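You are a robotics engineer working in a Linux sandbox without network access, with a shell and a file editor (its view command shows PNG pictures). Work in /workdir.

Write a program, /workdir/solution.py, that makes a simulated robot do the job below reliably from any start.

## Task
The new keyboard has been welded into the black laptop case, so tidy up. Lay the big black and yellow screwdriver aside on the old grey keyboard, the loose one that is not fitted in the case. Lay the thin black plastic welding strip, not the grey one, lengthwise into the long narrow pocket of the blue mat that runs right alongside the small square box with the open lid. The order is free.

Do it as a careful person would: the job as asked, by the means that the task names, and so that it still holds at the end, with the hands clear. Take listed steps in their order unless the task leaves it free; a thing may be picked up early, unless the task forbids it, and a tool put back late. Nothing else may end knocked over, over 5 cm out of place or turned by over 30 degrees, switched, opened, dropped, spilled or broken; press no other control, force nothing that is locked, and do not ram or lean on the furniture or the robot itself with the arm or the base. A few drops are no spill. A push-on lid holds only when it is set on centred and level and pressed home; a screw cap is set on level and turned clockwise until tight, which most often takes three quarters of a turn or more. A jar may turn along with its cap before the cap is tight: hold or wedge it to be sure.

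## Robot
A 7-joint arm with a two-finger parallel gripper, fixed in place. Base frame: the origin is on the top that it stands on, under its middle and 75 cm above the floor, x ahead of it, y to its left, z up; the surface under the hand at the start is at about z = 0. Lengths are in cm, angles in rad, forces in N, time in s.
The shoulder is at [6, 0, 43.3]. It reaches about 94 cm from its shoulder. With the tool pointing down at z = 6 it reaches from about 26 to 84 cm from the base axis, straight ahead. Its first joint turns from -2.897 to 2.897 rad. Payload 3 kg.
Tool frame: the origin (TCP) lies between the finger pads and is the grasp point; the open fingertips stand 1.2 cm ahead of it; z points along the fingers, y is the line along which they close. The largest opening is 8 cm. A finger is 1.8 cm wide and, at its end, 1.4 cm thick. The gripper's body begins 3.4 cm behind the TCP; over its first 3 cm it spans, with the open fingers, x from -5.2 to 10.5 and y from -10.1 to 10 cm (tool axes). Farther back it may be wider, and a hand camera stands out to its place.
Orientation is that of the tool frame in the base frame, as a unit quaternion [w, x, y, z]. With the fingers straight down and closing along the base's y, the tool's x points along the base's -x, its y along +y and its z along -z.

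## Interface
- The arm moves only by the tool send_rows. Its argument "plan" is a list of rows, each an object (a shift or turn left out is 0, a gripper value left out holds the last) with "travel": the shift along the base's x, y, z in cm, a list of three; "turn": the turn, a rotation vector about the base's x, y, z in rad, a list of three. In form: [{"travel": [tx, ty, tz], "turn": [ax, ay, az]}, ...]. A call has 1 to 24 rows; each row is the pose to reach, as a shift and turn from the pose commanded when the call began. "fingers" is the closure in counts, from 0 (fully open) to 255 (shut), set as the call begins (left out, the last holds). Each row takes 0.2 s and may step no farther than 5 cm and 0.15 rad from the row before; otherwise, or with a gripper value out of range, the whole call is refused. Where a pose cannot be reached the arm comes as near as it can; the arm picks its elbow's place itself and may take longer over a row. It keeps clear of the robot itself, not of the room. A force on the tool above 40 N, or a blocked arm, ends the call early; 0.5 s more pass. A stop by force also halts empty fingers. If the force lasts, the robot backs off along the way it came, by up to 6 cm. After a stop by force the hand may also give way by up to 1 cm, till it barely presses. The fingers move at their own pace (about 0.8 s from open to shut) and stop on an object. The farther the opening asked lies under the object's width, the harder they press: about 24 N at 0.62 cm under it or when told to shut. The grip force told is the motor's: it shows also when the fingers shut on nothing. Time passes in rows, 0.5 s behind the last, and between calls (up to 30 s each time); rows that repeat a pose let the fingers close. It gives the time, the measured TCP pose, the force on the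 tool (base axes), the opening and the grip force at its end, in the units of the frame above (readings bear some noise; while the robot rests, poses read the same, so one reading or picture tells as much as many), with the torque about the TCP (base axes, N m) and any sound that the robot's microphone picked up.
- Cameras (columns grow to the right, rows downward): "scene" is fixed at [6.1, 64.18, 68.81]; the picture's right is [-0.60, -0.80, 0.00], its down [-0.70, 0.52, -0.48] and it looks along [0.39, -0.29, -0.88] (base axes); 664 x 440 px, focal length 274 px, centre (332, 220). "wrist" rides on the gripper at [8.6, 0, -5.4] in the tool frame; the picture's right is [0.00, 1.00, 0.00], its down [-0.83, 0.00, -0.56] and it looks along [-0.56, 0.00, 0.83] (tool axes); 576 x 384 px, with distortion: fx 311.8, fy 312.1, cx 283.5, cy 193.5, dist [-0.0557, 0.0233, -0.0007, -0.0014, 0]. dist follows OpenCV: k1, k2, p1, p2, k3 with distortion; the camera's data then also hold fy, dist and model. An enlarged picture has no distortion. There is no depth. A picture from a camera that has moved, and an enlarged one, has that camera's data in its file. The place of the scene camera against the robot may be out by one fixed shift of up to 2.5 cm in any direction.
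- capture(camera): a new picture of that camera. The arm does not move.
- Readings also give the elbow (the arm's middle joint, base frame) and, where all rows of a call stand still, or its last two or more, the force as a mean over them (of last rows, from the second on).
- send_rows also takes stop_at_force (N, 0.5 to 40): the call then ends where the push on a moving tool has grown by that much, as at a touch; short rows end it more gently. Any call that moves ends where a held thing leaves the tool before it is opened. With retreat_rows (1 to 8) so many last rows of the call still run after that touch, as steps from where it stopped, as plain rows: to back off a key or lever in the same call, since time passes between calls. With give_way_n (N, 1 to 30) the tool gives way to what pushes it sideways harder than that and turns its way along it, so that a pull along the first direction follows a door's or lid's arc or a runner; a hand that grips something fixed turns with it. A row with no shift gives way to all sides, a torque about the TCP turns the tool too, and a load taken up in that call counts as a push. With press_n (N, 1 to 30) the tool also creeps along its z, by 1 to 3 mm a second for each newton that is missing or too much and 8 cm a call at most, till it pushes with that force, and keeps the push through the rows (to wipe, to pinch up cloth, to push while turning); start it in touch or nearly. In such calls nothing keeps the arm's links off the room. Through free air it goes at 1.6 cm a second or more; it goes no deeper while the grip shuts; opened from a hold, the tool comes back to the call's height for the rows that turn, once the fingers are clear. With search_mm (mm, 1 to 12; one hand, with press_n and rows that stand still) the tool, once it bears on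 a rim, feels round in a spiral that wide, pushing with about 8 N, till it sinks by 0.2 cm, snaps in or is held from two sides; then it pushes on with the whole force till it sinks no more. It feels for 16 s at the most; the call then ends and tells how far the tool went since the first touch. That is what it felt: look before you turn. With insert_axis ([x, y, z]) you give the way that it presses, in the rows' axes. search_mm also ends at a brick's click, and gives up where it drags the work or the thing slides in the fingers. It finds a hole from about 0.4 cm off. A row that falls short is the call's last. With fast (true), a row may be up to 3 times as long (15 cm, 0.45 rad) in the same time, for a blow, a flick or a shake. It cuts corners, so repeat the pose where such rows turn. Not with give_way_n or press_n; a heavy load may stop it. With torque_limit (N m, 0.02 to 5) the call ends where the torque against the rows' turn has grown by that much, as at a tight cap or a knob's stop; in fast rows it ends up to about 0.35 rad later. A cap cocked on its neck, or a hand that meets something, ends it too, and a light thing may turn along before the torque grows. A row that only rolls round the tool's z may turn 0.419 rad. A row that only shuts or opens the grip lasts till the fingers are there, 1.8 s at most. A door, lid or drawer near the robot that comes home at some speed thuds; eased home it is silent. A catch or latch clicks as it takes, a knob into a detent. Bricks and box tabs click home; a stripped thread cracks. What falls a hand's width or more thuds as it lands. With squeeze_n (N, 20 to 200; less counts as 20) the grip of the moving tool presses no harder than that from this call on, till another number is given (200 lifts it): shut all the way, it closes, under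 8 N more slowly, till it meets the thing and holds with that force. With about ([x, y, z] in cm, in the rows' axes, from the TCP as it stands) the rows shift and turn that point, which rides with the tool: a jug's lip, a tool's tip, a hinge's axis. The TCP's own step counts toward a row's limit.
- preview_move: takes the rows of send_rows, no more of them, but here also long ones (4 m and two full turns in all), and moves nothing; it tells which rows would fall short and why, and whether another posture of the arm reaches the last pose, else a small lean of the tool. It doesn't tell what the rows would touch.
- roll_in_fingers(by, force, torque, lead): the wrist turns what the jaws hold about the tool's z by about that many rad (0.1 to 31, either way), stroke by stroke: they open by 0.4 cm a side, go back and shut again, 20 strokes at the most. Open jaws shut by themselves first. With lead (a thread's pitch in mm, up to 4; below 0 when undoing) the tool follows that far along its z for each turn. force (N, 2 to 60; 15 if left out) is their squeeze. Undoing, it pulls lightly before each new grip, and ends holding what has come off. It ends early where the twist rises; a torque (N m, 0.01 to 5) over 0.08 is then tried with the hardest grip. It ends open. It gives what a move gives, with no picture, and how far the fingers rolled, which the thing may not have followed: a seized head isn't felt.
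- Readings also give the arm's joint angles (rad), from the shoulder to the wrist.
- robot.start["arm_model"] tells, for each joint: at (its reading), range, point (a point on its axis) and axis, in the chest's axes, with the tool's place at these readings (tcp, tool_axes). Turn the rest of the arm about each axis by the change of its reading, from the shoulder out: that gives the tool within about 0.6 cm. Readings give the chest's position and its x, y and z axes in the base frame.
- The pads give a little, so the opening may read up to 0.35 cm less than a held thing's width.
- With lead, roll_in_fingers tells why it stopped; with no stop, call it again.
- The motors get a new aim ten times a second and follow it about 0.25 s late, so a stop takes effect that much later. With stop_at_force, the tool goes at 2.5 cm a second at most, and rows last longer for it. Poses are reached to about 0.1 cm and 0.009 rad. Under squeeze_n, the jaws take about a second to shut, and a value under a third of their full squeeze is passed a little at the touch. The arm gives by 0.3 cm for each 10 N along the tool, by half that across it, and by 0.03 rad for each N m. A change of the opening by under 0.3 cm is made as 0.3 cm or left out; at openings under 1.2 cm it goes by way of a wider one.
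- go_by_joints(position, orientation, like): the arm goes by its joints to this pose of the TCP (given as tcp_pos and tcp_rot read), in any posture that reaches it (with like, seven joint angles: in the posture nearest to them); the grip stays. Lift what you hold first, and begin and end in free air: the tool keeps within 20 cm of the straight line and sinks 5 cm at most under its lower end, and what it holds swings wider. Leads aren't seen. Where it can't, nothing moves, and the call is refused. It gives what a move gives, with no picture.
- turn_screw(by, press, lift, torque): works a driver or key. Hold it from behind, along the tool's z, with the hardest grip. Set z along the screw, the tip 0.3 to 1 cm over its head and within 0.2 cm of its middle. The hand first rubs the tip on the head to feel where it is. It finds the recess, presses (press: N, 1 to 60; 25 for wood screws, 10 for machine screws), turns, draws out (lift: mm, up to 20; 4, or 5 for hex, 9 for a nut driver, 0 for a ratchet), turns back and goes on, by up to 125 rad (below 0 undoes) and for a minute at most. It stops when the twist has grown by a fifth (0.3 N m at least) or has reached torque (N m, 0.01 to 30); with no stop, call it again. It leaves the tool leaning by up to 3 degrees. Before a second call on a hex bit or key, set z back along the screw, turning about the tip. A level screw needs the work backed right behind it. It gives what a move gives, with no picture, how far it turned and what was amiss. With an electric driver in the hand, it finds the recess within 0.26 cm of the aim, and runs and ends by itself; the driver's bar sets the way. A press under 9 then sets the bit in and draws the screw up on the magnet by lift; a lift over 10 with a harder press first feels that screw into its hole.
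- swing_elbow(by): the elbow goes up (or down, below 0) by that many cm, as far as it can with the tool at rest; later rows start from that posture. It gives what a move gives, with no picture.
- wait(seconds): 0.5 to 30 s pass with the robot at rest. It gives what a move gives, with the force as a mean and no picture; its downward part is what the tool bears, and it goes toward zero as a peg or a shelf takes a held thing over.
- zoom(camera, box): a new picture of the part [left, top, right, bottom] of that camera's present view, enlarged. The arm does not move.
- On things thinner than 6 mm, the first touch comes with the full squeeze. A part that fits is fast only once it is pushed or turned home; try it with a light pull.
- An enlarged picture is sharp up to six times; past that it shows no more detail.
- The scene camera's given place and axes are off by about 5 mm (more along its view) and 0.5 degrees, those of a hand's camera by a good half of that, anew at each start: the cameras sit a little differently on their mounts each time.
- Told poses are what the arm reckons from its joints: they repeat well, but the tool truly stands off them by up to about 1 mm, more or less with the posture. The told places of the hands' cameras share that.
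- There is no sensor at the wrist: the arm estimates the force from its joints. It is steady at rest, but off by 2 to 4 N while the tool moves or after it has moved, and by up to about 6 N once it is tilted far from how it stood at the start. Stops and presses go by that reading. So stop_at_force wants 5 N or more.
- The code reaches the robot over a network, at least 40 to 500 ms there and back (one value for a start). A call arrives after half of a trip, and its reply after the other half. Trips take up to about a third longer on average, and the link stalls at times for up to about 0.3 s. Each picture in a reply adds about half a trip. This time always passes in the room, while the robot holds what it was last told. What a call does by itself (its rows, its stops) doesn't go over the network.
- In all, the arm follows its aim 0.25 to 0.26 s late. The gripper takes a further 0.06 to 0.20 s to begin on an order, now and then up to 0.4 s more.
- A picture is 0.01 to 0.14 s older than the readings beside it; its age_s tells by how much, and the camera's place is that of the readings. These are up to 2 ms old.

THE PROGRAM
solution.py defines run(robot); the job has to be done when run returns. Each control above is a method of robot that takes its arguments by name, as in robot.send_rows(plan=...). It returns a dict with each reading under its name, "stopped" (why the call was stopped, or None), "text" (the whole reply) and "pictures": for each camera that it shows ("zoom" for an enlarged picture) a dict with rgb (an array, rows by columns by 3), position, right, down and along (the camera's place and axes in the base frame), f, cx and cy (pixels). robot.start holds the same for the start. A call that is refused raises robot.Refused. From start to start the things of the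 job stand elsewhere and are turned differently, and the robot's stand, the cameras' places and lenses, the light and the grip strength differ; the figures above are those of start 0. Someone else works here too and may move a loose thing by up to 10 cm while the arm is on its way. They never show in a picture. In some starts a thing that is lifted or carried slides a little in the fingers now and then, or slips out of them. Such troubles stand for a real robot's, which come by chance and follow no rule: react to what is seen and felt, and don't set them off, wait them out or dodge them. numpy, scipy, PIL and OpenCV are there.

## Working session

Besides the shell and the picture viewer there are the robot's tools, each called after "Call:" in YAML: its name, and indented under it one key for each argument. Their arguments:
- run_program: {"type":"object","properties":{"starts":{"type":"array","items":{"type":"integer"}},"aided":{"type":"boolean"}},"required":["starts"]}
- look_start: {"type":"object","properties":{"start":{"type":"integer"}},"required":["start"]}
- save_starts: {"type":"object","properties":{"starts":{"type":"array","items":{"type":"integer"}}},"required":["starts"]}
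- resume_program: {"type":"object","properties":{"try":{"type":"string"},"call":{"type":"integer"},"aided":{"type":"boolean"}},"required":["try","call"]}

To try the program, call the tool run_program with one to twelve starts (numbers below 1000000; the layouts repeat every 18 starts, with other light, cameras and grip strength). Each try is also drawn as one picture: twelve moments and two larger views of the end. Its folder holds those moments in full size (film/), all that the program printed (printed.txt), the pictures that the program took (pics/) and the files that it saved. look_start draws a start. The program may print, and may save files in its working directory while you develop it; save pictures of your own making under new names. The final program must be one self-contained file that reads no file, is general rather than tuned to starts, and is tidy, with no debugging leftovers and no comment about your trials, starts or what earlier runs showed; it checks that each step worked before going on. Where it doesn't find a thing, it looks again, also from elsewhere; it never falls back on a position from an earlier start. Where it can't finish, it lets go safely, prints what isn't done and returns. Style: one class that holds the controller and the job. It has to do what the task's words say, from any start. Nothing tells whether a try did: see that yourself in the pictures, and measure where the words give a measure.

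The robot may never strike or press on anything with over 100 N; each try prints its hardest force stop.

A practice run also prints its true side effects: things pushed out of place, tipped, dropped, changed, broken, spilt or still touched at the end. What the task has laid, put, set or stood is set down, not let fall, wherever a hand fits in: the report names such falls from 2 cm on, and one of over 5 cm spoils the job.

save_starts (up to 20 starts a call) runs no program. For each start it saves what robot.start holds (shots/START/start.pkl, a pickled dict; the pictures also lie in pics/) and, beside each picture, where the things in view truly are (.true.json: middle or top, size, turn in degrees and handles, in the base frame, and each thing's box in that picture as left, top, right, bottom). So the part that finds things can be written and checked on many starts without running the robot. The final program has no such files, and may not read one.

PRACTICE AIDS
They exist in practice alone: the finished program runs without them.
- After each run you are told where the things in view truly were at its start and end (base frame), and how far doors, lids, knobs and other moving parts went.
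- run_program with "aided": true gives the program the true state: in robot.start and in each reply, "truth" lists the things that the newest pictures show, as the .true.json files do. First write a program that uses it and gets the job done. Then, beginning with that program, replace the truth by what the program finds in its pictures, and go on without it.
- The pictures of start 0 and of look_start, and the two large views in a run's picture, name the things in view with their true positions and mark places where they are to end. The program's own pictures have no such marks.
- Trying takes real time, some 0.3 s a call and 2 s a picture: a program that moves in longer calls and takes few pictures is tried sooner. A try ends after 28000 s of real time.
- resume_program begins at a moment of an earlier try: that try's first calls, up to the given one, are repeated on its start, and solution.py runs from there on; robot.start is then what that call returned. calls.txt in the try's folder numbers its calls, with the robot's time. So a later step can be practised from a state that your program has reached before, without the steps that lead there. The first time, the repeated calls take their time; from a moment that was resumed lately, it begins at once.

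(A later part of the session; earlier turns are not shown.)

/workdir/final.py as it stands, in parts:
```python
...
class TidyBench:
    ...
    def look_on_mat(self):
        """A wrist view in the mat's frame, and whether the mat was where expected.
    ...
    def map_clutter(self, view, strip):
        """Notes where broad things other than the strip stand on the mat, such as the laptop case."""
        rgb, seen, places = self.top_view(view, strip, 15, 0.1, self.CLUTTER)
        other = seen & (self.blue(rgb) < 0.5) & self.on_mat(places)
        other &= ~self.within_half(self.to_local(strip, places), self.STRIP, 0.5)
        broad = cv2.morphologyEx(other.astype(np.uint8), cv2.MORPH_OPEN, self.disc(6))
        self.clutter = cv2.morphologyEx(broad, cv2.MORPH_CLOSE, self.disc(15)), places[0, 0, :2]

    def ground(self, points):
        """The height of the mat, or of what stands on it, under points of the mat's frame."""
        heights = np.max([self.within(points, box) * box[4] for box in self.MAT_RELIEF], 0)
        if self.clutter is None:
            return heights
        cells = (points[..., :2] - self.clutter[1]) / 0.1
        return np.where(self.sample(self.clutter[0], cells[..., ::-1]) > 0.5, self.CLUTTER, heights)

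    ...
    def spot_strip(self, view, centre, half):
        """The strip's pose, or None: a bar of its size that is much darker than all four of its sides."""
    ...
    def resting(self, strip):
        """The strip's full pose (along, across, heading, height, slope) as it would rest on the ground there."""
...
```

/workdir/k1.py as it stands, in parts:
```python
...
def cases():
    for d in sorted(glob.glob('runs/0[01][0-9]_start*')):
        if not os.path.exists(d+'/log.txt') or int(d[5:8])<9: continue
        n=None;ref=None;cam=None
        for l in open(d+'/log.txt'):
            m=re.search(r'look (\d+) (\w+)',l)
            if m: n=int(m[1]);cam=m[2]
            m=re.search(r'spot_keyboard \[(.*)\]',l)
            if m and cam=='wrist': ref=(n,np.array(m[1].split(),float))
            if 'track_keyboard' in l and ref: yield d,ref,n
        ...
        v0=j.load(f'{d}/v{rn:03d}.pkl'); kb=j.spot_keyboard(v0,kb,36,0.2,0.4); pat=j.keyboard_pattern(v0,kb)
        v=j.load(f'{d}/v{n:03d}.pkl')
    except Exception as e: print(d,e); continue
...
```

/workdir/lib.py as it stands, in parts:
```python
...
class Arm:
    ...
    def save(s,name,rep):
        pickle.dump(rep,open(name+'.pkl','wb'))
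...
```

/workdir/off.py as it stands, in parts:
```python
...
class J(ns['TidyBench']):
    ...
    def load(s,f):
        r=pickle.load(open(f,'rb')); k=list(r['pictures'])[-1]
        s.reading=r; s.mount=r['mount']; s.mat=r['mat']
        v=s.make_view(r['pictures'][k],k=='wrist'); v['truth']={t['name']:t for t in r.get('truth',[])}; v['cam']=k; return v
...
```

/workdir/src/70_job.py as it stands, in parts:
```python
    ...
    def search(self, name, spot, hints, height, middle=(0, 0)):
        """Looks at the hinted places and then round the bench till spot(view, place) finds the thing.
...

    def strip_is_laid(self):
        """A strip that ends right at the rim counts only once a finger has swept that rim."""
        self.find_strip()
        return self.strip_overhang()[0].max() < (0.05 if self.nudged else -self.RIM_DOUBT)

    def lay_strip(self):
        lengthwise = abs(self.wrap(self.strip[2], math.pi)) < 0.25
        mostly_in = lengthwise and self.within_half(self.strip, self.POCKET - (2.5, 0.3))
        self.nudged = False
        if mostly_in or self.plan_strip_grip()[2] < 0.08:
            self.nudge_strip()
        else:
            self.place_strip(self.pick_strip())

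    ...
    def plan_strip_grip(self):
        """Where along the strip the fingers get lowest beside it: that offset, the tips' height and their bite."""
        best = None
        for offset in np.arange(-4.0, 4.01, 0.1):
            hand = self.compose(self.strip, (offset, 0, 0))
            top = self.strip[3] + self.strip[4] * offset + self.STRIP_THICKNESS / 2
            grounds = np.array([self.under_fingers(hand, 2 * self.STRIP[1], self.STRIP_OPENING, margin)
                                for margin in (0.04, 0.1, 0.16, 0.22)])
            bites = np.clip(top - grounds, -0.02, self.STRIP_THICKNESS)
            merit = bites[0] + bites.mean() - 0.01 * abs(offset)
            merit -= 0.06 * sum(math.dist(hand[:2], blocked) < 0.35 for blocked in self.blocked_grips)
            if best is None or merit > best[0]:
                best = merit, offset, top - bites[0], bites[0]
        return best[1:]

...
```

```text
start 33: the program ran to its end; ended at 223 s after 145 calls; force stops 0; side effects: none; picture: runs/018_start33/film.png
truly, at the start (base frame, cm): big flat screwdriver middle [53.7, 9.0, 2.0], turned -115.0 degrees; old laptop keyboard middle [21.5, 42.7, 0.3], turned 7.0 degrees; black plastic strip middle [37.8, 8.1, 0.7], turned 74.0 degrees; long mat pocket top [36.7, 2.3, 0.2], turned 90.0 degrees; new laptop keyboard middle [49.8, 10.7, 0.6], turned 90.0 degrees; laptop top case middle [52.9, 11.0, 0.6], turned 90.0 degrees; silicone repair mat middle [44.3, 11.7, 0.4], turned 90.0 degrees; green soldering iron middle [53.9, -15.0, 1.4], turned 108.0 degrees; second parts box lid middle [32.0, -1.6, 0.9], turned to -0.0 degrees (shut 0.0, open 186.0); steel bracket middle [41.5, -14.2, 0.1], turned 90.0 degrees; first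 parts box lid middle [32.0, -6.1, 0.9], turned to -0.0 degrees (shut 0.0, open 186.0); steel pry tool middle [39.6, 14.4, 0.4], turned 88.0 degrees; grey plastic strip middle [31.8, 9.1, 0.6], turned 83.0 degrees; keyboard flat lead end middle [48.0, 23.5, 3.3], turned to -0.0 degrees (shut -25.0, open 150.0); keyboard flat lead middle [53.3, 25.3, 2.8], turned to -0.1 degrees (shut -25.0, open 150.0); third parts box lid middle [25.0, 2.5, 0.5], turned to 185.6 degrees (shut 0.0, open 186.0)
truly, at the end (base frame, cm): big flat screwdriver middle [21.6, 43.1, 1.7], turned -173.0 degrees; old laptop keyboard middle [21.5, 42.7, 0.3], turned 8.0 degrees; sponge middle [30.0, 61.0, 1.6]; insulating tape middle [20.0, 63.0, 1.0], turned 90.0 degrees; small screwdriver middle [28.9, 24.5, 1.7], turned -96.0 degrees; magnifying glass middle [20.0, 22.0, 0.9], turned 95.0 degrees; small wooden brush middle [0.0, 55.0, 0.4], turned 90.0 degrees; tip thermometer middle [44.0, 63.0, 1.6], turned 90.0 degrees; tweezers arm middle [33.0, 19.6, 1.1], turned to -0.0 degrees (shut 0.0, open 3.0); steel tweezers middle [33.0, 20.1, 0.6], turned 86.0 degrees; torch middle [18.0, 75.0, 2.2], turned 90.0 degrees; thermometer switch middle [48.8, 65.3, 3.1], turned to -12.0 degrees (shut -12.0, open 12.0); pliers middle [55.1, 37.2, 0.8], turned 2.0 degrees; keyboard flat lead end middle [47.7, 23.5, 1.8], turned to 4.7 degrees (shut -25.0, open 150.0); keyboard flat lead middle [53.0, 25.3, 2.2], turned to -12.6 degrees (shut -25.0, open 150.0); plastic chip middle [35.5, 13.4, 0.3], turned 98.0 degrees
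truly, parts that move: second parts box lid turns from 0 (shut) to 186 (open) degrees: -0 at the start, -0 to -0 on the way, -0 at the end; first parts box lid turns from 0 (shut) to 186 (open) degrees: -0 at the start, -0 to -0 on the way, -0 at the end; keyboard flat lead end turns from -25 (shut) to 150 (open) degrees: -0 at the start, -0.1 to 5.4 on the way, 4.7 at the end; keyboard flat lead turns from -25 (shut) to 150 (open) degrees: -0.1 at the start, -12.6 to -0.1 on the way, -12.6 at the end; third parts box lid turns from 0 (shut) to 186 (open) degrees: 185.6 at the start, 185.6 to 185.8 on the way, 185.8 at the end; tweezers arm turns from 0 (shut) to 3 (open) degrees: -0 at the start, -0 to -0 on the way, -0 at the end; thermometer switch turns from -12 (shut) to 12 (open) degrees: -12 at the start, -12 to -12 on the way, -12 at the end
Trouble: stopped in row 4: the held thing left the tool; the commanded pose is now the measured one
Trouble: stopped in row 7: the held thing left the tool; the commanded pose is now the measured one
Trouble: the fingers met something beside the strip
Trouble: the fingers met something beside the strip
Done: the screwdriver on the loose keyboard
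Done: the black strip in the long pocket

start 34: the program ran to its end; ended at 150 s after 85 calls; force stops 0; side effects: none; picture: runs/018_start34/film.png
truly, at the start (base frame, cm): big flat screwdriver middle [53.7, 9.0, 2.0], turned -115.0 degrees; old laptop keyboard middle [32.3, 47.2, 0.3], turned -179.0 degrees; black plastic strip middle [37.8, 8.2, 0.7], turned 74.0 degrees; long mat pocket top [36.7, 2.3, 0.2], turned 90.0 degrees; new laptop keyboard middle [49.8, 10.7, 0.6], turned 90.0 degrees; laptop top case middle [52.9, 11.0, 0.6], turned 90.0 degrees; green soldering iron middle [53.9, -15.0, 1.4], turned 108.0 degrees; silicone repair mat middle [44.3, 11.7, 0.4], turned 90.0 degrees; steel bracket middle [41.5, -14.2, 0.1], turned 90.0 degrees; steel pry tool middle [39.6, 14.4, 0.4], turned 88.0 degrees; keyboard flat lead end middle [48.0, 23.6, 3.3], turned to -0.0 degrees (shut -25.0, open 150.0); second parts box lid middle [32.0, -1.6, 0.9], turned to -0.0 degrees (shut 0.0, open 186.0); first parts box lid middle [32.0, -6.1, 0.9], turned to -0.0 degrees (shut 0.0, open 186.0); keyboard flat lead middle [53.3, 25.4, 2.8], turned to -0.1 degrees (shut -25.0, open 150.0); grey plastic strip middle [31.8, 9.2, 0.6], turned 83.0 degrees; tweezers arm middle [33.0, 19.6, 1.1], turned to -0.0 degrees (shut 0.0, open 3.0)
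truly, at the end (base frame, cm): big flat screwdriver middle [32.1, 47.3, 1.7], turned 178.0 degrees; old laptop keyboard middle [32.3, 47.2, 0.3], turned -179.0 degrees; black plastic strip middle [36.9, 2.2, 0.3], turned 90.0 degrees; long mat pocket top [36.7, 2.3, 0.2], turned 90.0 degrees; sponge middle [30.0, 61.0, 1.6]; tip thermometer middle [44.0, 63.0, 1.6], turned 90.0 degrees; insulating tape middle [20.0, 63.0, 1.0], turned 90.0 degrees; small screwdriver middle [28.9, 24.5, 1.7], turned -96.0 degrees; pliers middle [55.1, 37.3, 0.8], turned 2.0 degrees; keyboard flat lead end middle [48.0, 23.6, 3.2], turned to -0.2 degrees (shut -25.0, open 150.0); magnifying glass middle [20.0, 22.0, 0.9], turned 95.0 degrees; keyboard flat lead middle [53.2, 25.4, 2.7], turned to -0.9 degrees (shut -25.0, open 150.0); tweezers arm middle [32.9, 19.6, 1.1], turned to -0.0 degrees (shut 0.0, open 3.0); steel tweezers middle [33.0, 20.1, 0.6], turned 86.0 degrees; torch middle [18.0, 75.0, 2.2], turned 90.0 degrees; memory module middle [27.4, 80.0, 0.6], turned 93.0 degrees
truly, parts that move: keyboard flat lead end turns from -25 (shut) to 150 (open) degrees: -0 at the start, -0.2 to -0 on the way, -0.2 at the end; second parts box lid turns from 0 (shut) to 186 (open) degrees: -0 at the start, -0 to -0 on the way, -0 at the end; first parts box lid turns from 0 (shut) to 186 (open) degrees: -0 at the start, -0 to -0 on the way, -0 at the end; keyboard flat lead turns from -25 (shut) to 150 (open) degrees: -0.1 at the start, -0.9 to -0.1 on the way, -0.9 at the end; tweezers arm turns from 0 (shut) to 3 (open) degrees: -0 at the start, -0 to -0 on the way, -0 at the end; third parts box lid turns from 0 (shut) to 186 (open) degrees: 185.6 at the start, 185.6 to 185.8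 on the way, 185.8 at the end
Trouble: stopped in row 4: the held thing left the tool; the commanded pose is now the measured one
Done: the screwdriver on the loose keyboard
Done: the black strip in the long pocket

start 35: the program ran to its end; ended at 96 s after 64 calls; force stops 0; side effects: none; picture: runs/018_start35/film.png
truly, at the start (base frame, cm): big flat screwdriver middle [53.7, 9.0, 2.0], turned -115.0 degrees; old laptop keyboard middle [41.1, 48.2, 0.3], turned -176.0 degrees; black plastic strip middle [37.8, 8.1, 0.7], turned 74.0 degrees; long mat pocket top [36.7, 2.3, 0.2], turned 90.0 degrees; sponge middle [30.0, 61.0, 1.6]; insulating tape middle [20.0, 63.0, 1.0], turned 90.0 degrees; small screwdriver middle [28.9, 24.5, 1.7], turned -96.0 degrees; magnifying glass middle [20.0, 22.0, 0.9], turned 95.0 degrees; tip thermometer middle [44.0, 63.0, 1.6], turned 90.0 degrees; small wooden brush middle [0.0, 55.0, 0.4], turned 90.0 degrees; tweezers arm middle [33.0, 19.6, 1.1], turned to -0.0 degrees (shut 0.0, open 3.0); steel tweezers middle [33.0, 20.1, 0.6], turned 86.0 degrees; thermometer switch middle [48.8, 65.3, 3.1], turned to -12.0 degrees (shut -12.0, open 12.0); keyboard flat lead end middle [48.0, 23.5, 3.3], turned to -0.0 degrees (shut -25.0, open 150.0); torch middle [18.0, 75.0, 2.2], turned 90.0 degrees; pliers middle [55.1, 37.2, 0.8], turned 2.0 degrees
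truly, at the end (base frame, cm): big flat screwdriver middle [40.4, 47.6, 1.7], turned -177.0 degrees; old laptop keyboard middle [41.2, 48.2, 0.3], turned -175.0 degrees; black plastic strip middle [36.9, 2.3, 0.3], turned 90.0 degrees; tip thermometer middle [44.0, 63.0, 1.6], turned 90.0 degrees; sponge middle [30.0, 61.0, 1.6]; thermometer switch middle [48.8, 65.3, 3.1], turned to -12.0 degrees (shut -12.0, open 12.0); pliers middle [55.1, 37.2, 0.8], turned 2.0 degrees; keyboard flat lead end middle [48.0, 23.5, 3.3], turned to -0.0 degrees (shut -25.0, open 150.0); small screwdriver middle [28.9, 24.5, 1.7], turned -96.0 degrees; keyboard flat lead middle [53.3, 25.3, 2.7], turned to -0.3 degrees (shut -25.0, open 150.0); insulating tape middle [20.0, 63.0, 1.0], turned 90.0 degrees; tweezers arm middle [33.0, 19.6, 1.1], turned to -0.0 degrees (shut 0.0, open 3.0); steel tweezers middle [33.0, 20.1, 0.6], turned 86.0 degrees; magnifying glass middle [20.0, 22.0, 0.9], turned 95.0 degrees; steel pry tool middle [39.6, 14.4, 0.4], turned 88.0 degrees; memory module middle [32.2, 80.0, 0.6], turned 90.0 degrees
truly, parts that move: tweezers arm turns from 0 (shut) to 3 (open) degrees: -0 at the start, -0 to -0 on the way, -0 at the end; thermometer switch turns from -12 (shut) to 12 (open) degrees: -12 at the start, -12 to -12 on the way, -12 at the end; keyboard flat lead end turns from -25 (shut) to 150 (open) degrees: -0 at the start, -0 to -0 on the way, -0 at the end; keyboard flat lead turns from -25 (shut) to 150 (open) degrees: -0.1 at the start, -0.3 to -0.1 on the way, -0.3 at the end; second parts box lid turns from 0 (shut) to 186 (open) degrees: -0 at the start, -0 to -0 on the way, -0 at the end; first parts box lid turns from 0 (shut) to 186 (open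) degrees: -0 at the start, -0 to -0 on the way, -0 at the end; third parts box lid turns from 0 (shut) to 186 (open) degrees: 185.6 at the start, 185.6 to 185.8 on the way, 185.8 at the end
Done: the screwdriver on the loose keyboard
Done: the black strip in the long pocket

start 36: the program ran to its end; ended at 103 s after 65 calls; force stops 0; side effects: none; picture: runs/018_start36/film.png
truly, at the start (base frame, cm): big flat screwdriver middle [53.7, 9.0, 2.0], turned -115.0 degrees; old laptop keyboard middle [27.9, 47.7, 0.3], turned 6.0 degrees; black plastic strip middle [37.8, 8.2, 0.7], turned 74.0 degrees; long mat pocket top [36.7, 2.3, 0.2], turned 90.0 degrees; magnifying glass middle [20.0, 22.0, 0.9], turned 95.0 degrees; small screwdriver middle [28.9, 24.5, 1.7], turned -96.0 degrees; insulating tape middle [20.0, 63.0, 1.0], turned 90.0 degrees; sponge middle [30.0, 61.0, 1.6]; small wooden brush middle [0.0, 55.0, 0.4], turned 90.0 degrees; tweezers arm middle [33.0, 19.6, 1.1], turned to -0.0 degrees (shut 0.0, open 3.0); steel tweezers middle [33.0, 20.1, 0.6], turned 86.0 degrees; keyboard flat lead end middle [48.0, 23.6, 3.3], turned to -0.0 degrees (shut -25.0, open 150.0); tip thermometer middle [44.0, 63.0, 1.6], turned 90.0 degrees; steel pry tool middle [39.6, 14.4, 0.4], turned 88.0 degrees; grey plastic strip middle [31.8, 9.2, 0.6], turned 83.0 degrees; torch middle [18.0, 75.0, 2.2], turned 90.0 degrees
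truly, at the end (base frame, cm): big flat screwdriver middle [27.4, 47.7, 1.7], turned -177.0 degrees; old laptop keyboard middle [27.9, 47.7, 0.3], turned 6.0 degrees; black plastic strip middle [37.0, 2.4, 0.3], turned 90.0 degrees; long mat pocket top [36.7, 2.3, 0.2], turned 90.0 degrees; sponge middle [30.0, 61.0, 1.6]; insulating tape middle [20.0, 63.0, 1.0], turned 90.0 degrees; tip thermometer middle [44.0, 63.0, 1.6], turned 90.0 degrees; thermometer switch middle [48.8, 65.3, 3.1], turned to -12.0 degrees (shut -12.0, open 12.0); small screwdriver middle [28.9, 24.5, 1.7], turned -96.0 degrees; torch middle [18.0, 75.0, 2.2], turned 90.0 degrees; pliers middle [55.1, 37.3, 0.8], turned 2.0 degrees; magnifying glass middle [20.0, 22.0, 0.9], turned 95.0 degrees; small wooden brush middle [0.0, 55.0, 0.4], turned 90.0 degrees; keyboard flat lead end middle [48.0, 23.6, 3.3], turned to -0.0 degrees (shut -25.0, open 150.0); tweezers arm middle [33.0, 19.6, 1.1], turned to -0.0 degrees (shut 0.0, open 3.0); steel tweezers middle [33.0, 20.1, 0.6], turned 86.0 degrees
truly, parts that move: tweezers arm turns from 0 (shut) to 3 (open) degrees: -0 at the start, -0 to -0 on the way, -0 at the end; keyboard flat lead end turns from -25 (shut) to 150 (open) degrees: -0 at the start, -0 to -0 on the way, -0 at the end; keyboard flat lead turns from -25 (shut) to 150 (open) degrees: -0.1 at the start, -0.2 to -0.1 on the way, -0.2 at the end; second parts box lid turns from 0 (shut) to 186 (open) degrees: -0 at the start, -0 to -0 on the way, -0 at the end; first parts box lid turns from 0 (shut) to 186 (open) degrees: -0 at the start, -0 to -0 on the way, -0 at the end; third parts box lid turns from 0 (shut) to 186 (open) degrees: 185.6 at the start, 185.6 to 185.8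 on the way, 185.8 at the end; thermometer switch turns from -12 (shut) to 12 (open) degrees: -12 at the start, -12 to -12 on the way, -12 at the end
Done: the screwdriver on the loose keyboard
Done: the black strip in the long pocket

start 37: the program ran to its end; ended at 156 s after 101 calls; force stops 0; side effects: none; picture: runs/018_start37/film.png
truly, at the start (base frame, cm): big flat screwdriver middle [53.7, 4.0, 2.0], turned -115.0 degrees; old laptop keyboard middle [28.7, 40.1, 0.3], turned 170.0 degrees; black plastic strip middle [37.8, 3.1, 0.7], turned 74.0 degrees; long mat pocket top [36.7, -2.7, 0.2], turned 90.0 degrees; green soldering iron middle [53.9, -20.0, 1.4], turned 108.0 degrees; steel bracket middle [41.5, -19.2, 0.1], turned 90.0 degrees; first parts box lid middle [32.0, -11.1, 0.9], turned to -0.0 degrees (shut 0.0, open 186.0); second parts box lid middle [32.0, -6.6, 0.9], turned to -0.0 degrees (shut 0.0, open 186.0); soldering iron stand middle [27.0, -21.1, 4.7], turned 63.0 degrees; new laptop keyboard middle [49.8, 5.7, 0.6], turned 90.0 degrees; silicone repair mat middle [44.3, 6.7, 0.4], turned 90.0 degrees; laptop top case middle [52.9, 6.0, 0.6], turned 90.0 degrees; grey plastic strip middle [31.8, 4.1, 0.6], turned 83.0 degrees; third parts box lid middle [25.0, -2.5, 0.5], turned to 185.6 degrees (shut 0.0, open 186.0); steel pry tool middle [39.6, 9.4, 0.4], turned 88.0 degrees; keyboard flat lead end middle [48.0, 18.5, 3.3], turned to -0.0 degrees (shut -25.0, open 150.0)
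truly, at the end (base frame, cm): big flat screwdriver middle [28.1, 40.4, 1.7], turned 171.0 degrees; old laptop keyboard middle [28.7, 40.1, 0.3], turned 170.0 degrees; black plastic strip middle [37.0, -2.7, 0.3], turned 89.0 degrees; long mat pocket top [36.7, -2.7, 0.2], turned 90.0 degrees; sponge middle [30.0, 56.0, 1.6]; insulating tape middle [20.0, 58.0, 1.0], turned 90.0 degrees; tip thermometer middle [44.0, 58.0, 1.6], turned 90.0 degrees; small screwdriver middle [28.9, 19.5, 1.7], turned -96.0 degrees; magnifying glass middle [20.0, 17.0, 0.9], turned 95.0 degrees; pliers middle [55.1, 32.2, 0.8], turned 2.0 degrees; keyboard flat lead end middle [48.0, 18.5, 3.2], turned to -0.1 degrees (shut -25.0, open 150.0); tweezers arm middle [33.0, 14.6, 1.1], turned to -0.0 degrees (shut 0.0, open 3.0); steel tweezers middle [33.0, 15.1, 0.6], turned 86.0 degrees; torch middle [18.0, 70.0, 2.2], turned 90.0 degrees; keyboard flat lead middle [53.2, 20.4, 2.7], turned to -0.7 degrees (shut -25.0, open 150.0); small wooden brush middle [0.0, 50.0, 0.4], turned 90.0 degrees
truly, parts that move: first parts box lid turns from 0 (shut) to 186 (open) degrees: -0 at the start, -0 to -0 on the way, -0 at the end; second parts box lid turns from 0 (shut) to 186 (open) degrees: -0 at the start, -0 to -0 on the way, -0 at the end; third parts box lid turns from 0 (shut) to 186 (open) degrees: 185.6 at the start, 185.6 to 185.8 on the way, 185.8 at the end; keyboard flat lead end turns from -25 (shut) to 150 (open) degrees: -0 at the start, -0.1 to -0 on the way, -0.1 at the end; keyboard flat lead turns from -25 (shut) to 150 (open) degrees: -0.1 at the start, -0.7 to -0.1 on the way, -0.7 at the end; tweezers arm turns from 0 (shut) to 3 (open) degrees: -0 at the start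, -0 to -0 on the way, -0 at the end
Trouble: stopped in row 4: the held thing left the tool; the commanded pose is now the measured one
Trouble: stopped in row 4: the held thing left the tool; the commanded pose is now the measured one
Done: the screwdriver on the loose keyboard
Done: the black strip in the long pocket
```

```bash
cd /workdir; for i in 26 27 33; do echo $i; ls runs/018_start$i/pics | grep png | tr '\n' ' '; echo; done; cat runs/018_start33/calls.txt | awk '{printf "%s:%s:%s ", $1,$2,substr($4,1,3)}'
```

```text
26
000_scene.png 000_wrist.png 001_scene.png 003_wrist.png 004_wrist.png 005_scene.png 007_wrist.png 010_wrist.png 016_wrist.png 019_wrist.png 021_wrist.png 030_wrist.png 038_wrist.png 040_wrist.png 048_wrist.png 052_wrist.png 066_wrist.png 068_wrist.png 
27
000_scene.png 000_wrist.png 001_scene.png 003_wrist.png 004_wrist.png 005_scene.png 007_wrist.png 010_wrist.png 016_wrist.png 019_wrist.png 021_wrist.png 031_wrist.png 039_wrist.png 042_wrist.png 051_wrist.png 053_wrist.png 064_wrist.png 068_wrist.png 077_wrist.png 079_wrist.png 
33
000_scene.png 000_wrist.png 001_scene.png 003_wrist.png 004_wrist.png 005_scene.png 007_wrist.png 010_wrist.png 016_wrist.png 019_wrist.png 021_wrist.png 033_wrist.png 036_wrist.png 042_wrist.png 045_wrist.png 047_wrist.png 059_wrist.png 062_wrist.png 065_wrist.png 071_wrist.png 074_wrist.png 076_wrist.png 086_wrist.png 094_wrist.png 096_wrist.png 105_wrist.png 109_wrist.png 117_wrist.png 125_wrist.png 128_wrist.png 135_wrist.png 143_wrist.png 147_wrist.png 157_wrist.png 161_wrist.png 170_wrist.png 173_wrist.png 
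1:0.1:cap 2:2.1:sen 3:2.3:cap 4:2.8:cap 5:3.4:cap 6:6.6:sen 7:6.8:cap 8:11.8:sen 9:11.9:cap 10:16.2:sen 11:17.3:sen 12:18.5:wai 13:21.4:sen 14:21.5:cap 15:23.8:sen 16:24.0:cap 17:26.3:sen 18:26.5:cap 19:28.0:sen 20:29.3:wai 21:30.9:sen 22:32.1:wai 23:33.5:sen 24:34.8:wai 25:35.8:sen 26:39.8:sen 27:40.0:cap 28:45.8:sen 29:45.9:cap 30:50.6:sen 31:51.9:sen 32:53.1:wai 33:56.0:sen 34:56.1:cap 35:58.5:sen 36:58.6:cap 37:61.2:sen 38:61.3:cap 39:62.9:sen 40:64.1:wai 41:65.6:sen 42:67.4:sen 43:68.6:wai 44:70.0:sen 45:71.2:wai 46:72.3:sen 47:74.9:sen 48:75.1:cap 49:79.5:sen 50:79.7:cap 51:82.3:sen 52:82.5:cap 53:86.0:sen 54:87.3:sen 55:88.5:wai 56:91.4:sen 57:91.5:cap 58:93.9:sen 59:94.0:cap 60:96.6:sen 61:96.7:cap 62:98.3:sen 63:99.5:wai 64:101.0:sen 65:104.6:sen 66:105.4:sen 67:106.3:sen 68:107.9:sen 69:108.1:cap 70:113.1:sen 71:114.2:sen 72:115.4:wai 73:117.4:sen 74:120.2:sen 75:120.4:cap 76:125.3:sen 77:125.4:cap 78:129.7:sen 79:131.1:sen 80:132.4:wai 81:135.6:sen 82:136.4:sen 83:137.2:sen 84:137.4:cap 85:138.8:sen 86:139.6:sen 87:140.4:sen 88:140.6:cap 89:142.7:sen 90:143.9:sen 91:145.3:sen 92:146.5:wai 93:147.7:sen 94:151.0:sen 95:151.1:cap 96:155.4:sen 97:156.8:sen 98:158.1:wai 99:161.2:sen 100:162.1:sen 101:162.9:sen 102:163.0:cap 103:164.5:sen 104:164.6:cap 105:166.9:sen 106:168.1:sen 107:169.2:wai 108:170.5:sen 109:173.7:sen 110:173.8:cap 111:178.1:sen 112:179.5:sen 113:180.8:wai 114:184.0:sen 115:184.8:sen 116:185.7:sen 117:185.8:cap 118:187.1:sen 119:187.9:sen 120:188.7:sen 121:188.9:cap 122:191.1:sen 123:192.4:sen 124:193.8:sen 125:195.0:sen 126:196.2:wai 127:197.5:sen 128:199.3:sen 129:200.1:sen 130:200.3:cap 131:201.5:sen 132:202.3:sen 133:203.2:sen 134:203.3:cap 135:205.4:sen 136:206.5:sen 137:207.8:sen 138:209.0:wai 139:210.8:sen 140:211.9:sen 141:215.7:sen 142:215.9:cap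 143:219.7:sen 144:219.8:cap 145:222.6:wai 
```

View /workdir/runs/018_start33/film.png

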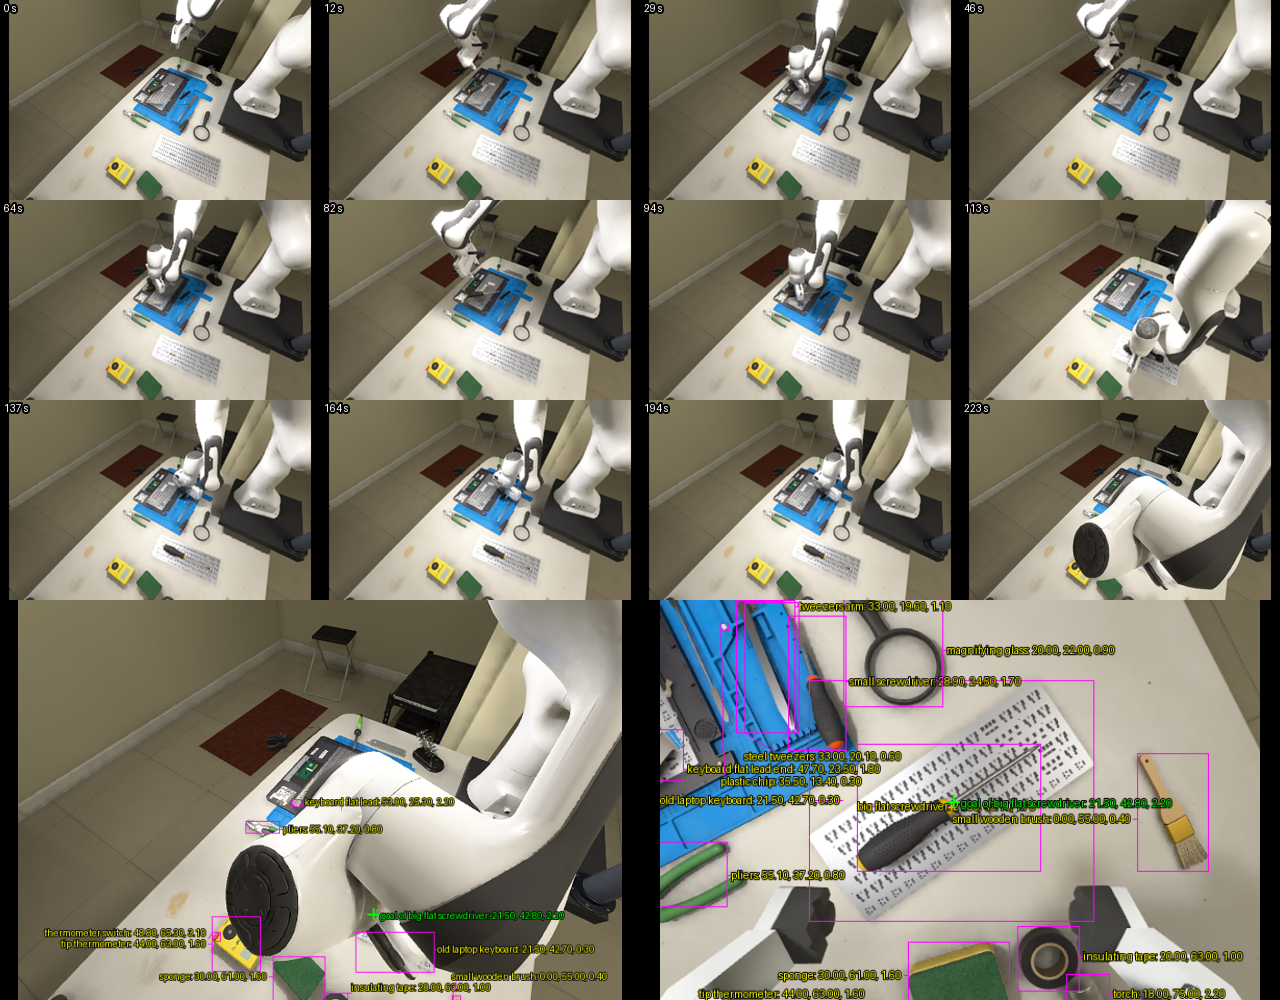

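```bash
cd /workdir; python - <<'E'
from PIL import Image
fs=['33/pics/062','33/pics/065','33/pics/076','33/pics/109','33/pics/117','33/pics/135','33/pics/170','27/pics/077','26/pics/066']
M=Image.new('RGB',(576*3,384*3))
for i,f in enumerate(fs): M.paste(Image.open(f'runs/018_start{f}_wrist.png'),((i%3)*576,(i//3)*384))
M.save('pics/a.png')
E
```

```text
(no output)
```

View /workdir/pics/a.png

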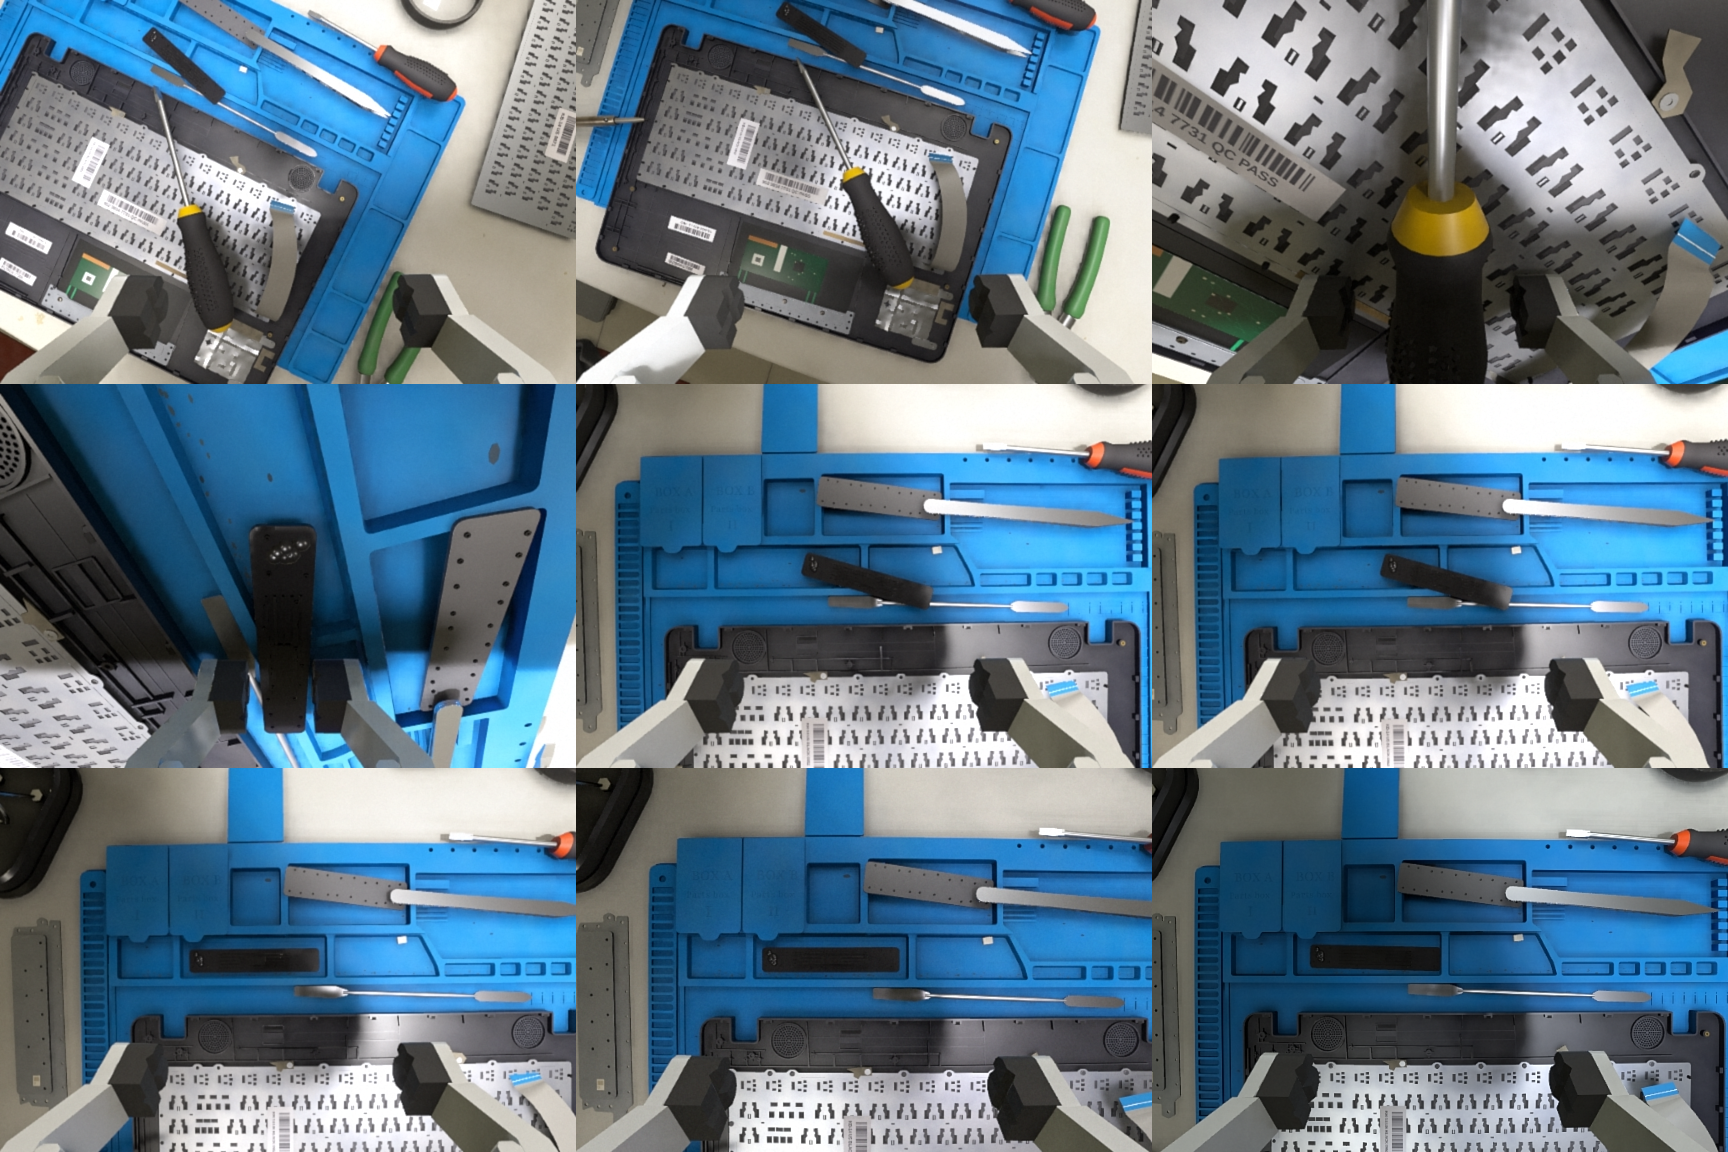

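```bash
cd /workdir; cat > k2.py <<'E'
from off import *
import re,os
j=J()
for d in sorted(glob.glob('runs/01[57]_start*')):
    L=open(d+'/log.txt').read().split('\n')
    k=next(i for i,l in enumerate(L) if 'strip_is_laid' in l)
    n=[int(re.search(r'look (\d+)',l)[1]) for l in L[:k] if 'look ' in l][-1]
    v=j.load(f'{d}/v{n:03d}.pkl'); j.look=lambda:v; j.clutter=None
    mv,ok=j.look_on_mat(); s=j.spot_strip(mv,(4,0),17); j.map_clutter(mv,s); j.strip=j.resting(s); j.blocked_grips=[]
    vs=np.arange(-5.5,-2.5,0.02)
    edges=[vs[np.nonzero(j.ground(np.stack([np.full_like(vs,u),vs],1))>1.05)[0].max()] for u in (4.5,5.0,5.5,6,6.5)]
    T=v['truth']['laptop top case']; P=v['truth']['long mat pocket']
    offs=re.findall(r'plan_strip_grip \(np.float64\(([-0-9.]{1,5})',' '.join(L[k:]))
    k2=next((i for i,l in enumerate(L) if i>k and ('pick_strip' in l or 'Trouble' in l)))
    low=[re.sub(r' +',' ',l[l.find('miss'):]) for l in L[k:k2] if 'on_mat' in l][-1]
    print(d[9:],np.round(edges,2),offs[:4],low,'T' if any('touch' in l for l in L[k:k2]) else '', L[k2][:30] if 'Trouble' in L[k2] else '')
print(T,P)
E
python k2.py
```

```text
start18 [-4.16 -4.16 -4.16 -4.16 -4.16] ['0.400', '0.400', '0.500', '0.500'] miss [-0.01 -0.02 -0. 0.04] [-0.4, -1.8, 2.4] T 
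start19 [-4.16 -4.16 -4.16 -4.16 -4.18] ['0.700', '0.700', '0.800', '0.800'] miss [0.01 0.08 0. 0. ] [-0.5, -0.5, 0.4]  
start20 [-4.16 -4.16 -4.16 -4.16 -4.16] ['0.400', '0.400', '0.500', '0.400'] miss [ 0.02 0.04 -0. -0.02] [-0.8, 0.4, 0.6]  
start21 [-4.28 -4.28 -4.28 -4.28 -4.28] ['0.700', '0.700', '0.800', '0.800'] miss [0.01 0.03 0. 0. ] [-1.0, 1.0, 0.6]  
start22 [-4.14 -4.14 -4.14 -4.14 -4.24] ['0.800', '0.800', '0.800', '0.800'] miss [-0.01 0.03 0. 0.01] [-0.9, -0.4, 2.4]  
start23 [-4.28 -4.28 -4.28 -4.28 -4.28] ['0.600', '0.600', '0.700', '0.700'] miss [-0. -0.01 -0. 0.05] [-2.1, 0.3, 6.0]  
start24 [-4.18 -4.18 -4.18 -4.18 -4.28] ['0.700', '0.700', '0.800', '0.700'] miss [ 0.02 0.01 -0. -0.02] [0.3, -0.6, 0.9]  
start25 [-4.26 -4.26 -4.16 -4.26 -4.26] ['0.700', '0.700', '0.800', '0.800'] miss [-0.02 0. 0. 0.02] [-2.5, 1.0, 3.7]  
start103 [-4.18 -4.18 -4.18 -4.18 -4.18] ['0.400', '0.400', '0.400', '0.400'] miss [ 0.02 -0.03 -0. 0. ] [-0.4, -0.2, -0.6]  
start104 [-4.26 -4.26 -4.26 -4.26 -4.26] ['0.700', '0.700', '0.800', '0.700'] miss [ 0.05 -0.06 -0. 0.03] [0.2, 0.1, -0.3]  
start105 [-4.16 -4.16 -4.16 -4.16 -4.16] ['0.400', '0.400', '1.100', '1.100'] miss [-0.02 0.03 -0. 0.01] [-0.7, -2.2, 0.0]  Trouble: the strip is no longe
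start106 [-4.24 -4.24 -4.24 -4.24 -4.24] ['0.800', '0.800', '0.700', '0.700'] miss [ 0.02 -0.02 0. 0.01] [-0.1, -0.3, 1.2]  
start107 [-4.18 -4.18 -4.18 -4.18 -4.18] ['0.400', '0.400', '0.400', '0.400'] miss [0.02 0.05 0. 0. ] [0.2, -0.4, -0.6]  
start109 [-4.26 -4.26 -4.26 -4.24 -4.16] ['0.400', '0.400', '0.400', '0.500'] miss [0. 0. 0. 0.04] [-1.3, -0.1, 0.9] T 
start110 [-4.16 -4.16 -4.16 -4.16 -4.16] ['0.400', '0.400', '2.100', '2.100'] miss [ 0.05 0.05 -0. -0.04] [1.1, 0.3, -0.9]  Trouble: the strip is no longe
start116 [-4.16 -4.16 -4.16 -4.16 -4.16] ['0.400', '0.400', '0.500', '0.500'] miss [-0.06 0.05 -0. 0.18] [-1.5, -0.2, -0.8] T Trouble: the fingers met somet
start117 [-4.16 -4.26 -4.26 -4.26 -4.26] ['0.700', '0.700', '0.700', '0.800'] miss [-0.01 -0.01 -0. 0.04] [-0.9, -0.5, -1.2]  
start118 [-4.16 -4.26 -4.16 -4.26 -4.26] ['0.700', '0.700', '1.300', '1.300'] miss [-0.03 0. 0.01 -0.02] [-2.1, -3.6, 1.9]  Trouble: the strip is no longe
start119 [-4.16 -4.16 -4.16 -4.16 -4.26] ['0.700', '0.700', '0.700', '0.800'] miss [-0.04 -0.05 0. -0.01] [-0.3, 0.3, 1.1] T 
start120 [-4.18 -4.28 -4.28 -4.28 -4.18] ['0.400', '0.400', '0.500', '0.500'] miss [ 0.02 -0.02 0. 0.03] [-0.5, 0.3, -0.3] T 
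{'name': 'laptop top case', 'centre': [52.9, 11.0, 0.6], 'size': [35.4, 24.0, 0.9], 'yaw': 90.0, 'tilt': 0, 'foot_top_z': [0.2, 1.1]} {'name': 'long mat pocket', 'top': [36.7, 2.3, 0.2], 'size': [10.4, 3.0], 'yaw': 90.0}
```

```bash
cd /workdir; python - <<'E'
def sub(f,a,b):
    s=open(f).read(); assert s.count(a)==1,(f,a,s.count(a)); open(f,'w').write(s.replace(a,b))
sub('src/70_job.py','for margin in (0.04, 0.1, 0.16, 0.22)])','for margin in np.arange(0.04, 0.27, 0.02)])')
sub('src/70_job.py','''        """Where along the strip the fingers get lowest beside it: that offset, the tips' height and their bite."""''','''        """Where along the strip the fingers get lowest beside it, with the most room to spare.

        Gives that offset, the height of the fingertips and how much of the strip's edge they overlap."""''')
s=open('k2.py').read()
s=s.replace("    print(d[9:]","    t=time.time(); pl=j.plan_strip_grip(); print(d[9:],np.round(j.strip[:3],2),np.round(pl,2),round(time.time()-t,2)); continue\n    print(d[9:]")
open('k3.py','w').write(s)
E
python k3.py
```

```text
start18 [ 5.87 -1.11 -0.28] [0.6 0.6 0.2] 0.36
start19 [ 5.88 -1.1  -0.28] [0.8 0.6 0.2] 0.39
start20 [ 5.87 -1.11 -0.28] [0.6 0.6 0.2] 0.38
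start21 [ 5.87 -1.11 -0.29] [0.7 0.6 0.2] 0.37
start22 [ 5.91 -1.08 -0.28] [0.8 0.6 0.2] 0.38
start23 [ 5.88 -1.12 -0.28] [0.7 0.6 0.2] 0.38
start24 [ 5.88 -1.11 -0.28] [0.8 0.6 0.2] 0.37
start25 [ 5.89 -1.1  -0.28] [0.8 0.6 0.2] 0.38
start103 [ 5.91 -1.11 -0.29] [0.6 0.6 0.2] 0.38
start104 [ 5.89 -1.1  -0.28] [0.8 0.6 0.2] 0.38
start105 [ 5.88 -1.1  -0.28] [0.6 0.6 0.2] 0.38
start106 [ 5.88 -1.09 -0.28] [0.8 0.6 0.2] 0.36
start107 [ 5.88 -1.11 -0.29] [0.6 0.6 0.2] 0.39
start109 [ 5.88 -1.1  -0.28] [0.6 0.6 0.2] 0.36
start110 [ 5.88 -1.11 -0.28] [0.6 0.6 0.2] 0.36
start116 [ 5.87 -1.1  -0.28] [0.6 0.6 0.2] 0.38
start117 [ 5.89 -1.11 -0.28] [0.8 0.6 0.2] 0.38
start118 [ 5.9  -1.1  -0.28] [0.8 0.6 0.2] 0.38
start119 [ 5.9  -1.11 -0.28] [0.8 0.6 0.2] 0.4
start120 [ 5.87 -1.11 -0.29] [0.6 0.6 0.2] 0.37
{'name': 'laptop top case', 'centre': [52.9, 11.0, 0.6], 'size': [35.4, 24.0, 0.9], 'yaw': 90.0, 'tilt': 0, 'foot_top_z': [0.2, 1.1]} {'name': 'long mat pocket', 'top': [36.7, 2.3, 0.2], 'size': [10.4, 3.0], 'yaw': 90.0}
```

```bash
cd /workdir; printf 'def run(robot):\n    print(robot.start["tcp_pos"], robot.start["width"], robot.start["stopped"])\n' > solution.py
```

```text
(no output)
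```

Call:
resume_program:
  try: "018_start33"
  call: 41

```text
start 33: the program ran to its end; ended at 66 s after 0 calls; force stops 0; side effects: screwdriver is still touched; picture: runs/019_start33/film.png
truly, at the start (base frame, cm): big flat screwdriver middle [53.7, 9.0, 2.0], turned -115.0 degrees; old laptop keyboard middle [21.5, 42.7, 0.3], turned 7.0 degrees; black plastic strip middle [37.8, 8.1, 0.7], turned 74.0 degrees; long mat pocket top [36.7, 2.3, 0.2], turned 90.0 degrees; new laptop keyboard middle [49.8, 10.7, 0.6], turned 90.0 degrees; laptop top case middle [52.9, 11.0, 0.6], turned 90.0 degrees; silicone repair mat middle [44.3, 11.7, 0.4], turned 90.0 degrees; green soldering iron middle [53.9, -15.0, 1.4], turned 108.0 degrees; second parts box lid middle [32.0, -1.6, 0.9], turned to -0.0 degrees (shut 0.0, open 186.0); steel bracket middle [41.5, -14.2, 0.1], turned 90.0 degrees; first parts box lid middle [32.0, -6.1, 0.9], turned to -0.0 degrees (shut 0.0, open 186.0); steel pry tool middle [39.6, 14.4, 0.4], turned 88.0 degrees; grey plastic strip middle [31.8, 9.1, 0.6], turned 83.0 degrees; keyboard flat lead end middle [48.0, 23.5, 3.3], turned to -0.0 degrees (shut -25.0, open 150.0); keyboard flat lead middle [53.3, 25.3, 2.8], turned to -0.1 degrees (shut -25.0, open 150.0); third parts box lid middle [25.0, 2.5, 0.5], turned to 185.6 degrees (shut 0.0, open 186.0)
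truly, at the end (base frame, cm): big flat screwdriver middle [54.6, 9.2, 5.9], turned -125.0 degrees; old laptop keyboard middle [21.5, 42.7, 0.3], turned 7.0 degrees; black plastic strip middle [37.8, 8.1, 0.7], turned 74.0 degrees; long mat pocket top [36.7, 2.3, 0.2], turned 90.0 degrees; laptop top case middle [53.0, 11.0, 0.6], turned 90.0 degrees; new laptop keyboard middle [49.9, 10.7, 0.6], turned 90.0 degrees; keyboard flat lead middle [53.3, 25.3, 2.7], turned to -0.5 degrees (shut -25.0, open 150.0); keyboard flat lead end middle [48.0, 23.5, 3.3], turned to -0.1 degrees (shut -25.0, open 150.0); silicone repair mat middle [44.3, 11.7, 0.4], turned 90.0 degrees; steel pry tool middle [39.6, 14.4, 0.4], turned 88.0 degrees; pliers middle [55.1, 37.2, 0.8], turned 2.0 degrees; tweezers arm middle [33.0, 19.6, 1.1], turned to -0.0 degrees (shut 0.0, open 3.0); grey plastic strip middle [31.8, 9.2, 0.6], turned 83.0 degrees; second parts box lid middle [32.0, -1.6, 0.9], turned to -0.0 degrees (shut 0.0, open 186.0); small screwdriver middle [28.9, 24.5, 1.7], turned -96.0 degrees; first parts box lid middle [32.0, -6.1, 0.9], turned to -0.0 degrees (shut 0.0, open 186.0)
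truly, parts that move: second parts box lid turns from 0 (shut) to 186 (open) degrees: -0 at the start, -0 to -0 on the way, -0 at the end; first parts box lid turns from 0 (shut) to 186 (open) degrees: -0 at the start, -0 to -0 on the way, -0 at the end; keyboard flat lead end turns from -25 (shut) to 150 (open) degrees: -0 at the start, -0.1 to -0 on the way, -0.1 at the end; keyboard flat lead turns from -25 (shut) to 150 (open) degrees: -0.1 at the start, -0.5 to -0.1 on the way, -0.5 at the end; third parts box lid turns from 0 (shut) to 186 (open) degrees: 185.6 at the start, 185.6 to 185.6 on the way, 185.6 at the end; tweezers arm turns from 0 (shut) to 3 (open) degrees: -0 at the start, -0 to -0 on the way, -0 at the end; thermometer switch turns from -12 (shut) to 12 (open) degrees: -12 at the start, -12 to -12 on the way, -12 at the end
[57.24, 13.14, 6.08] 3.01 None
```

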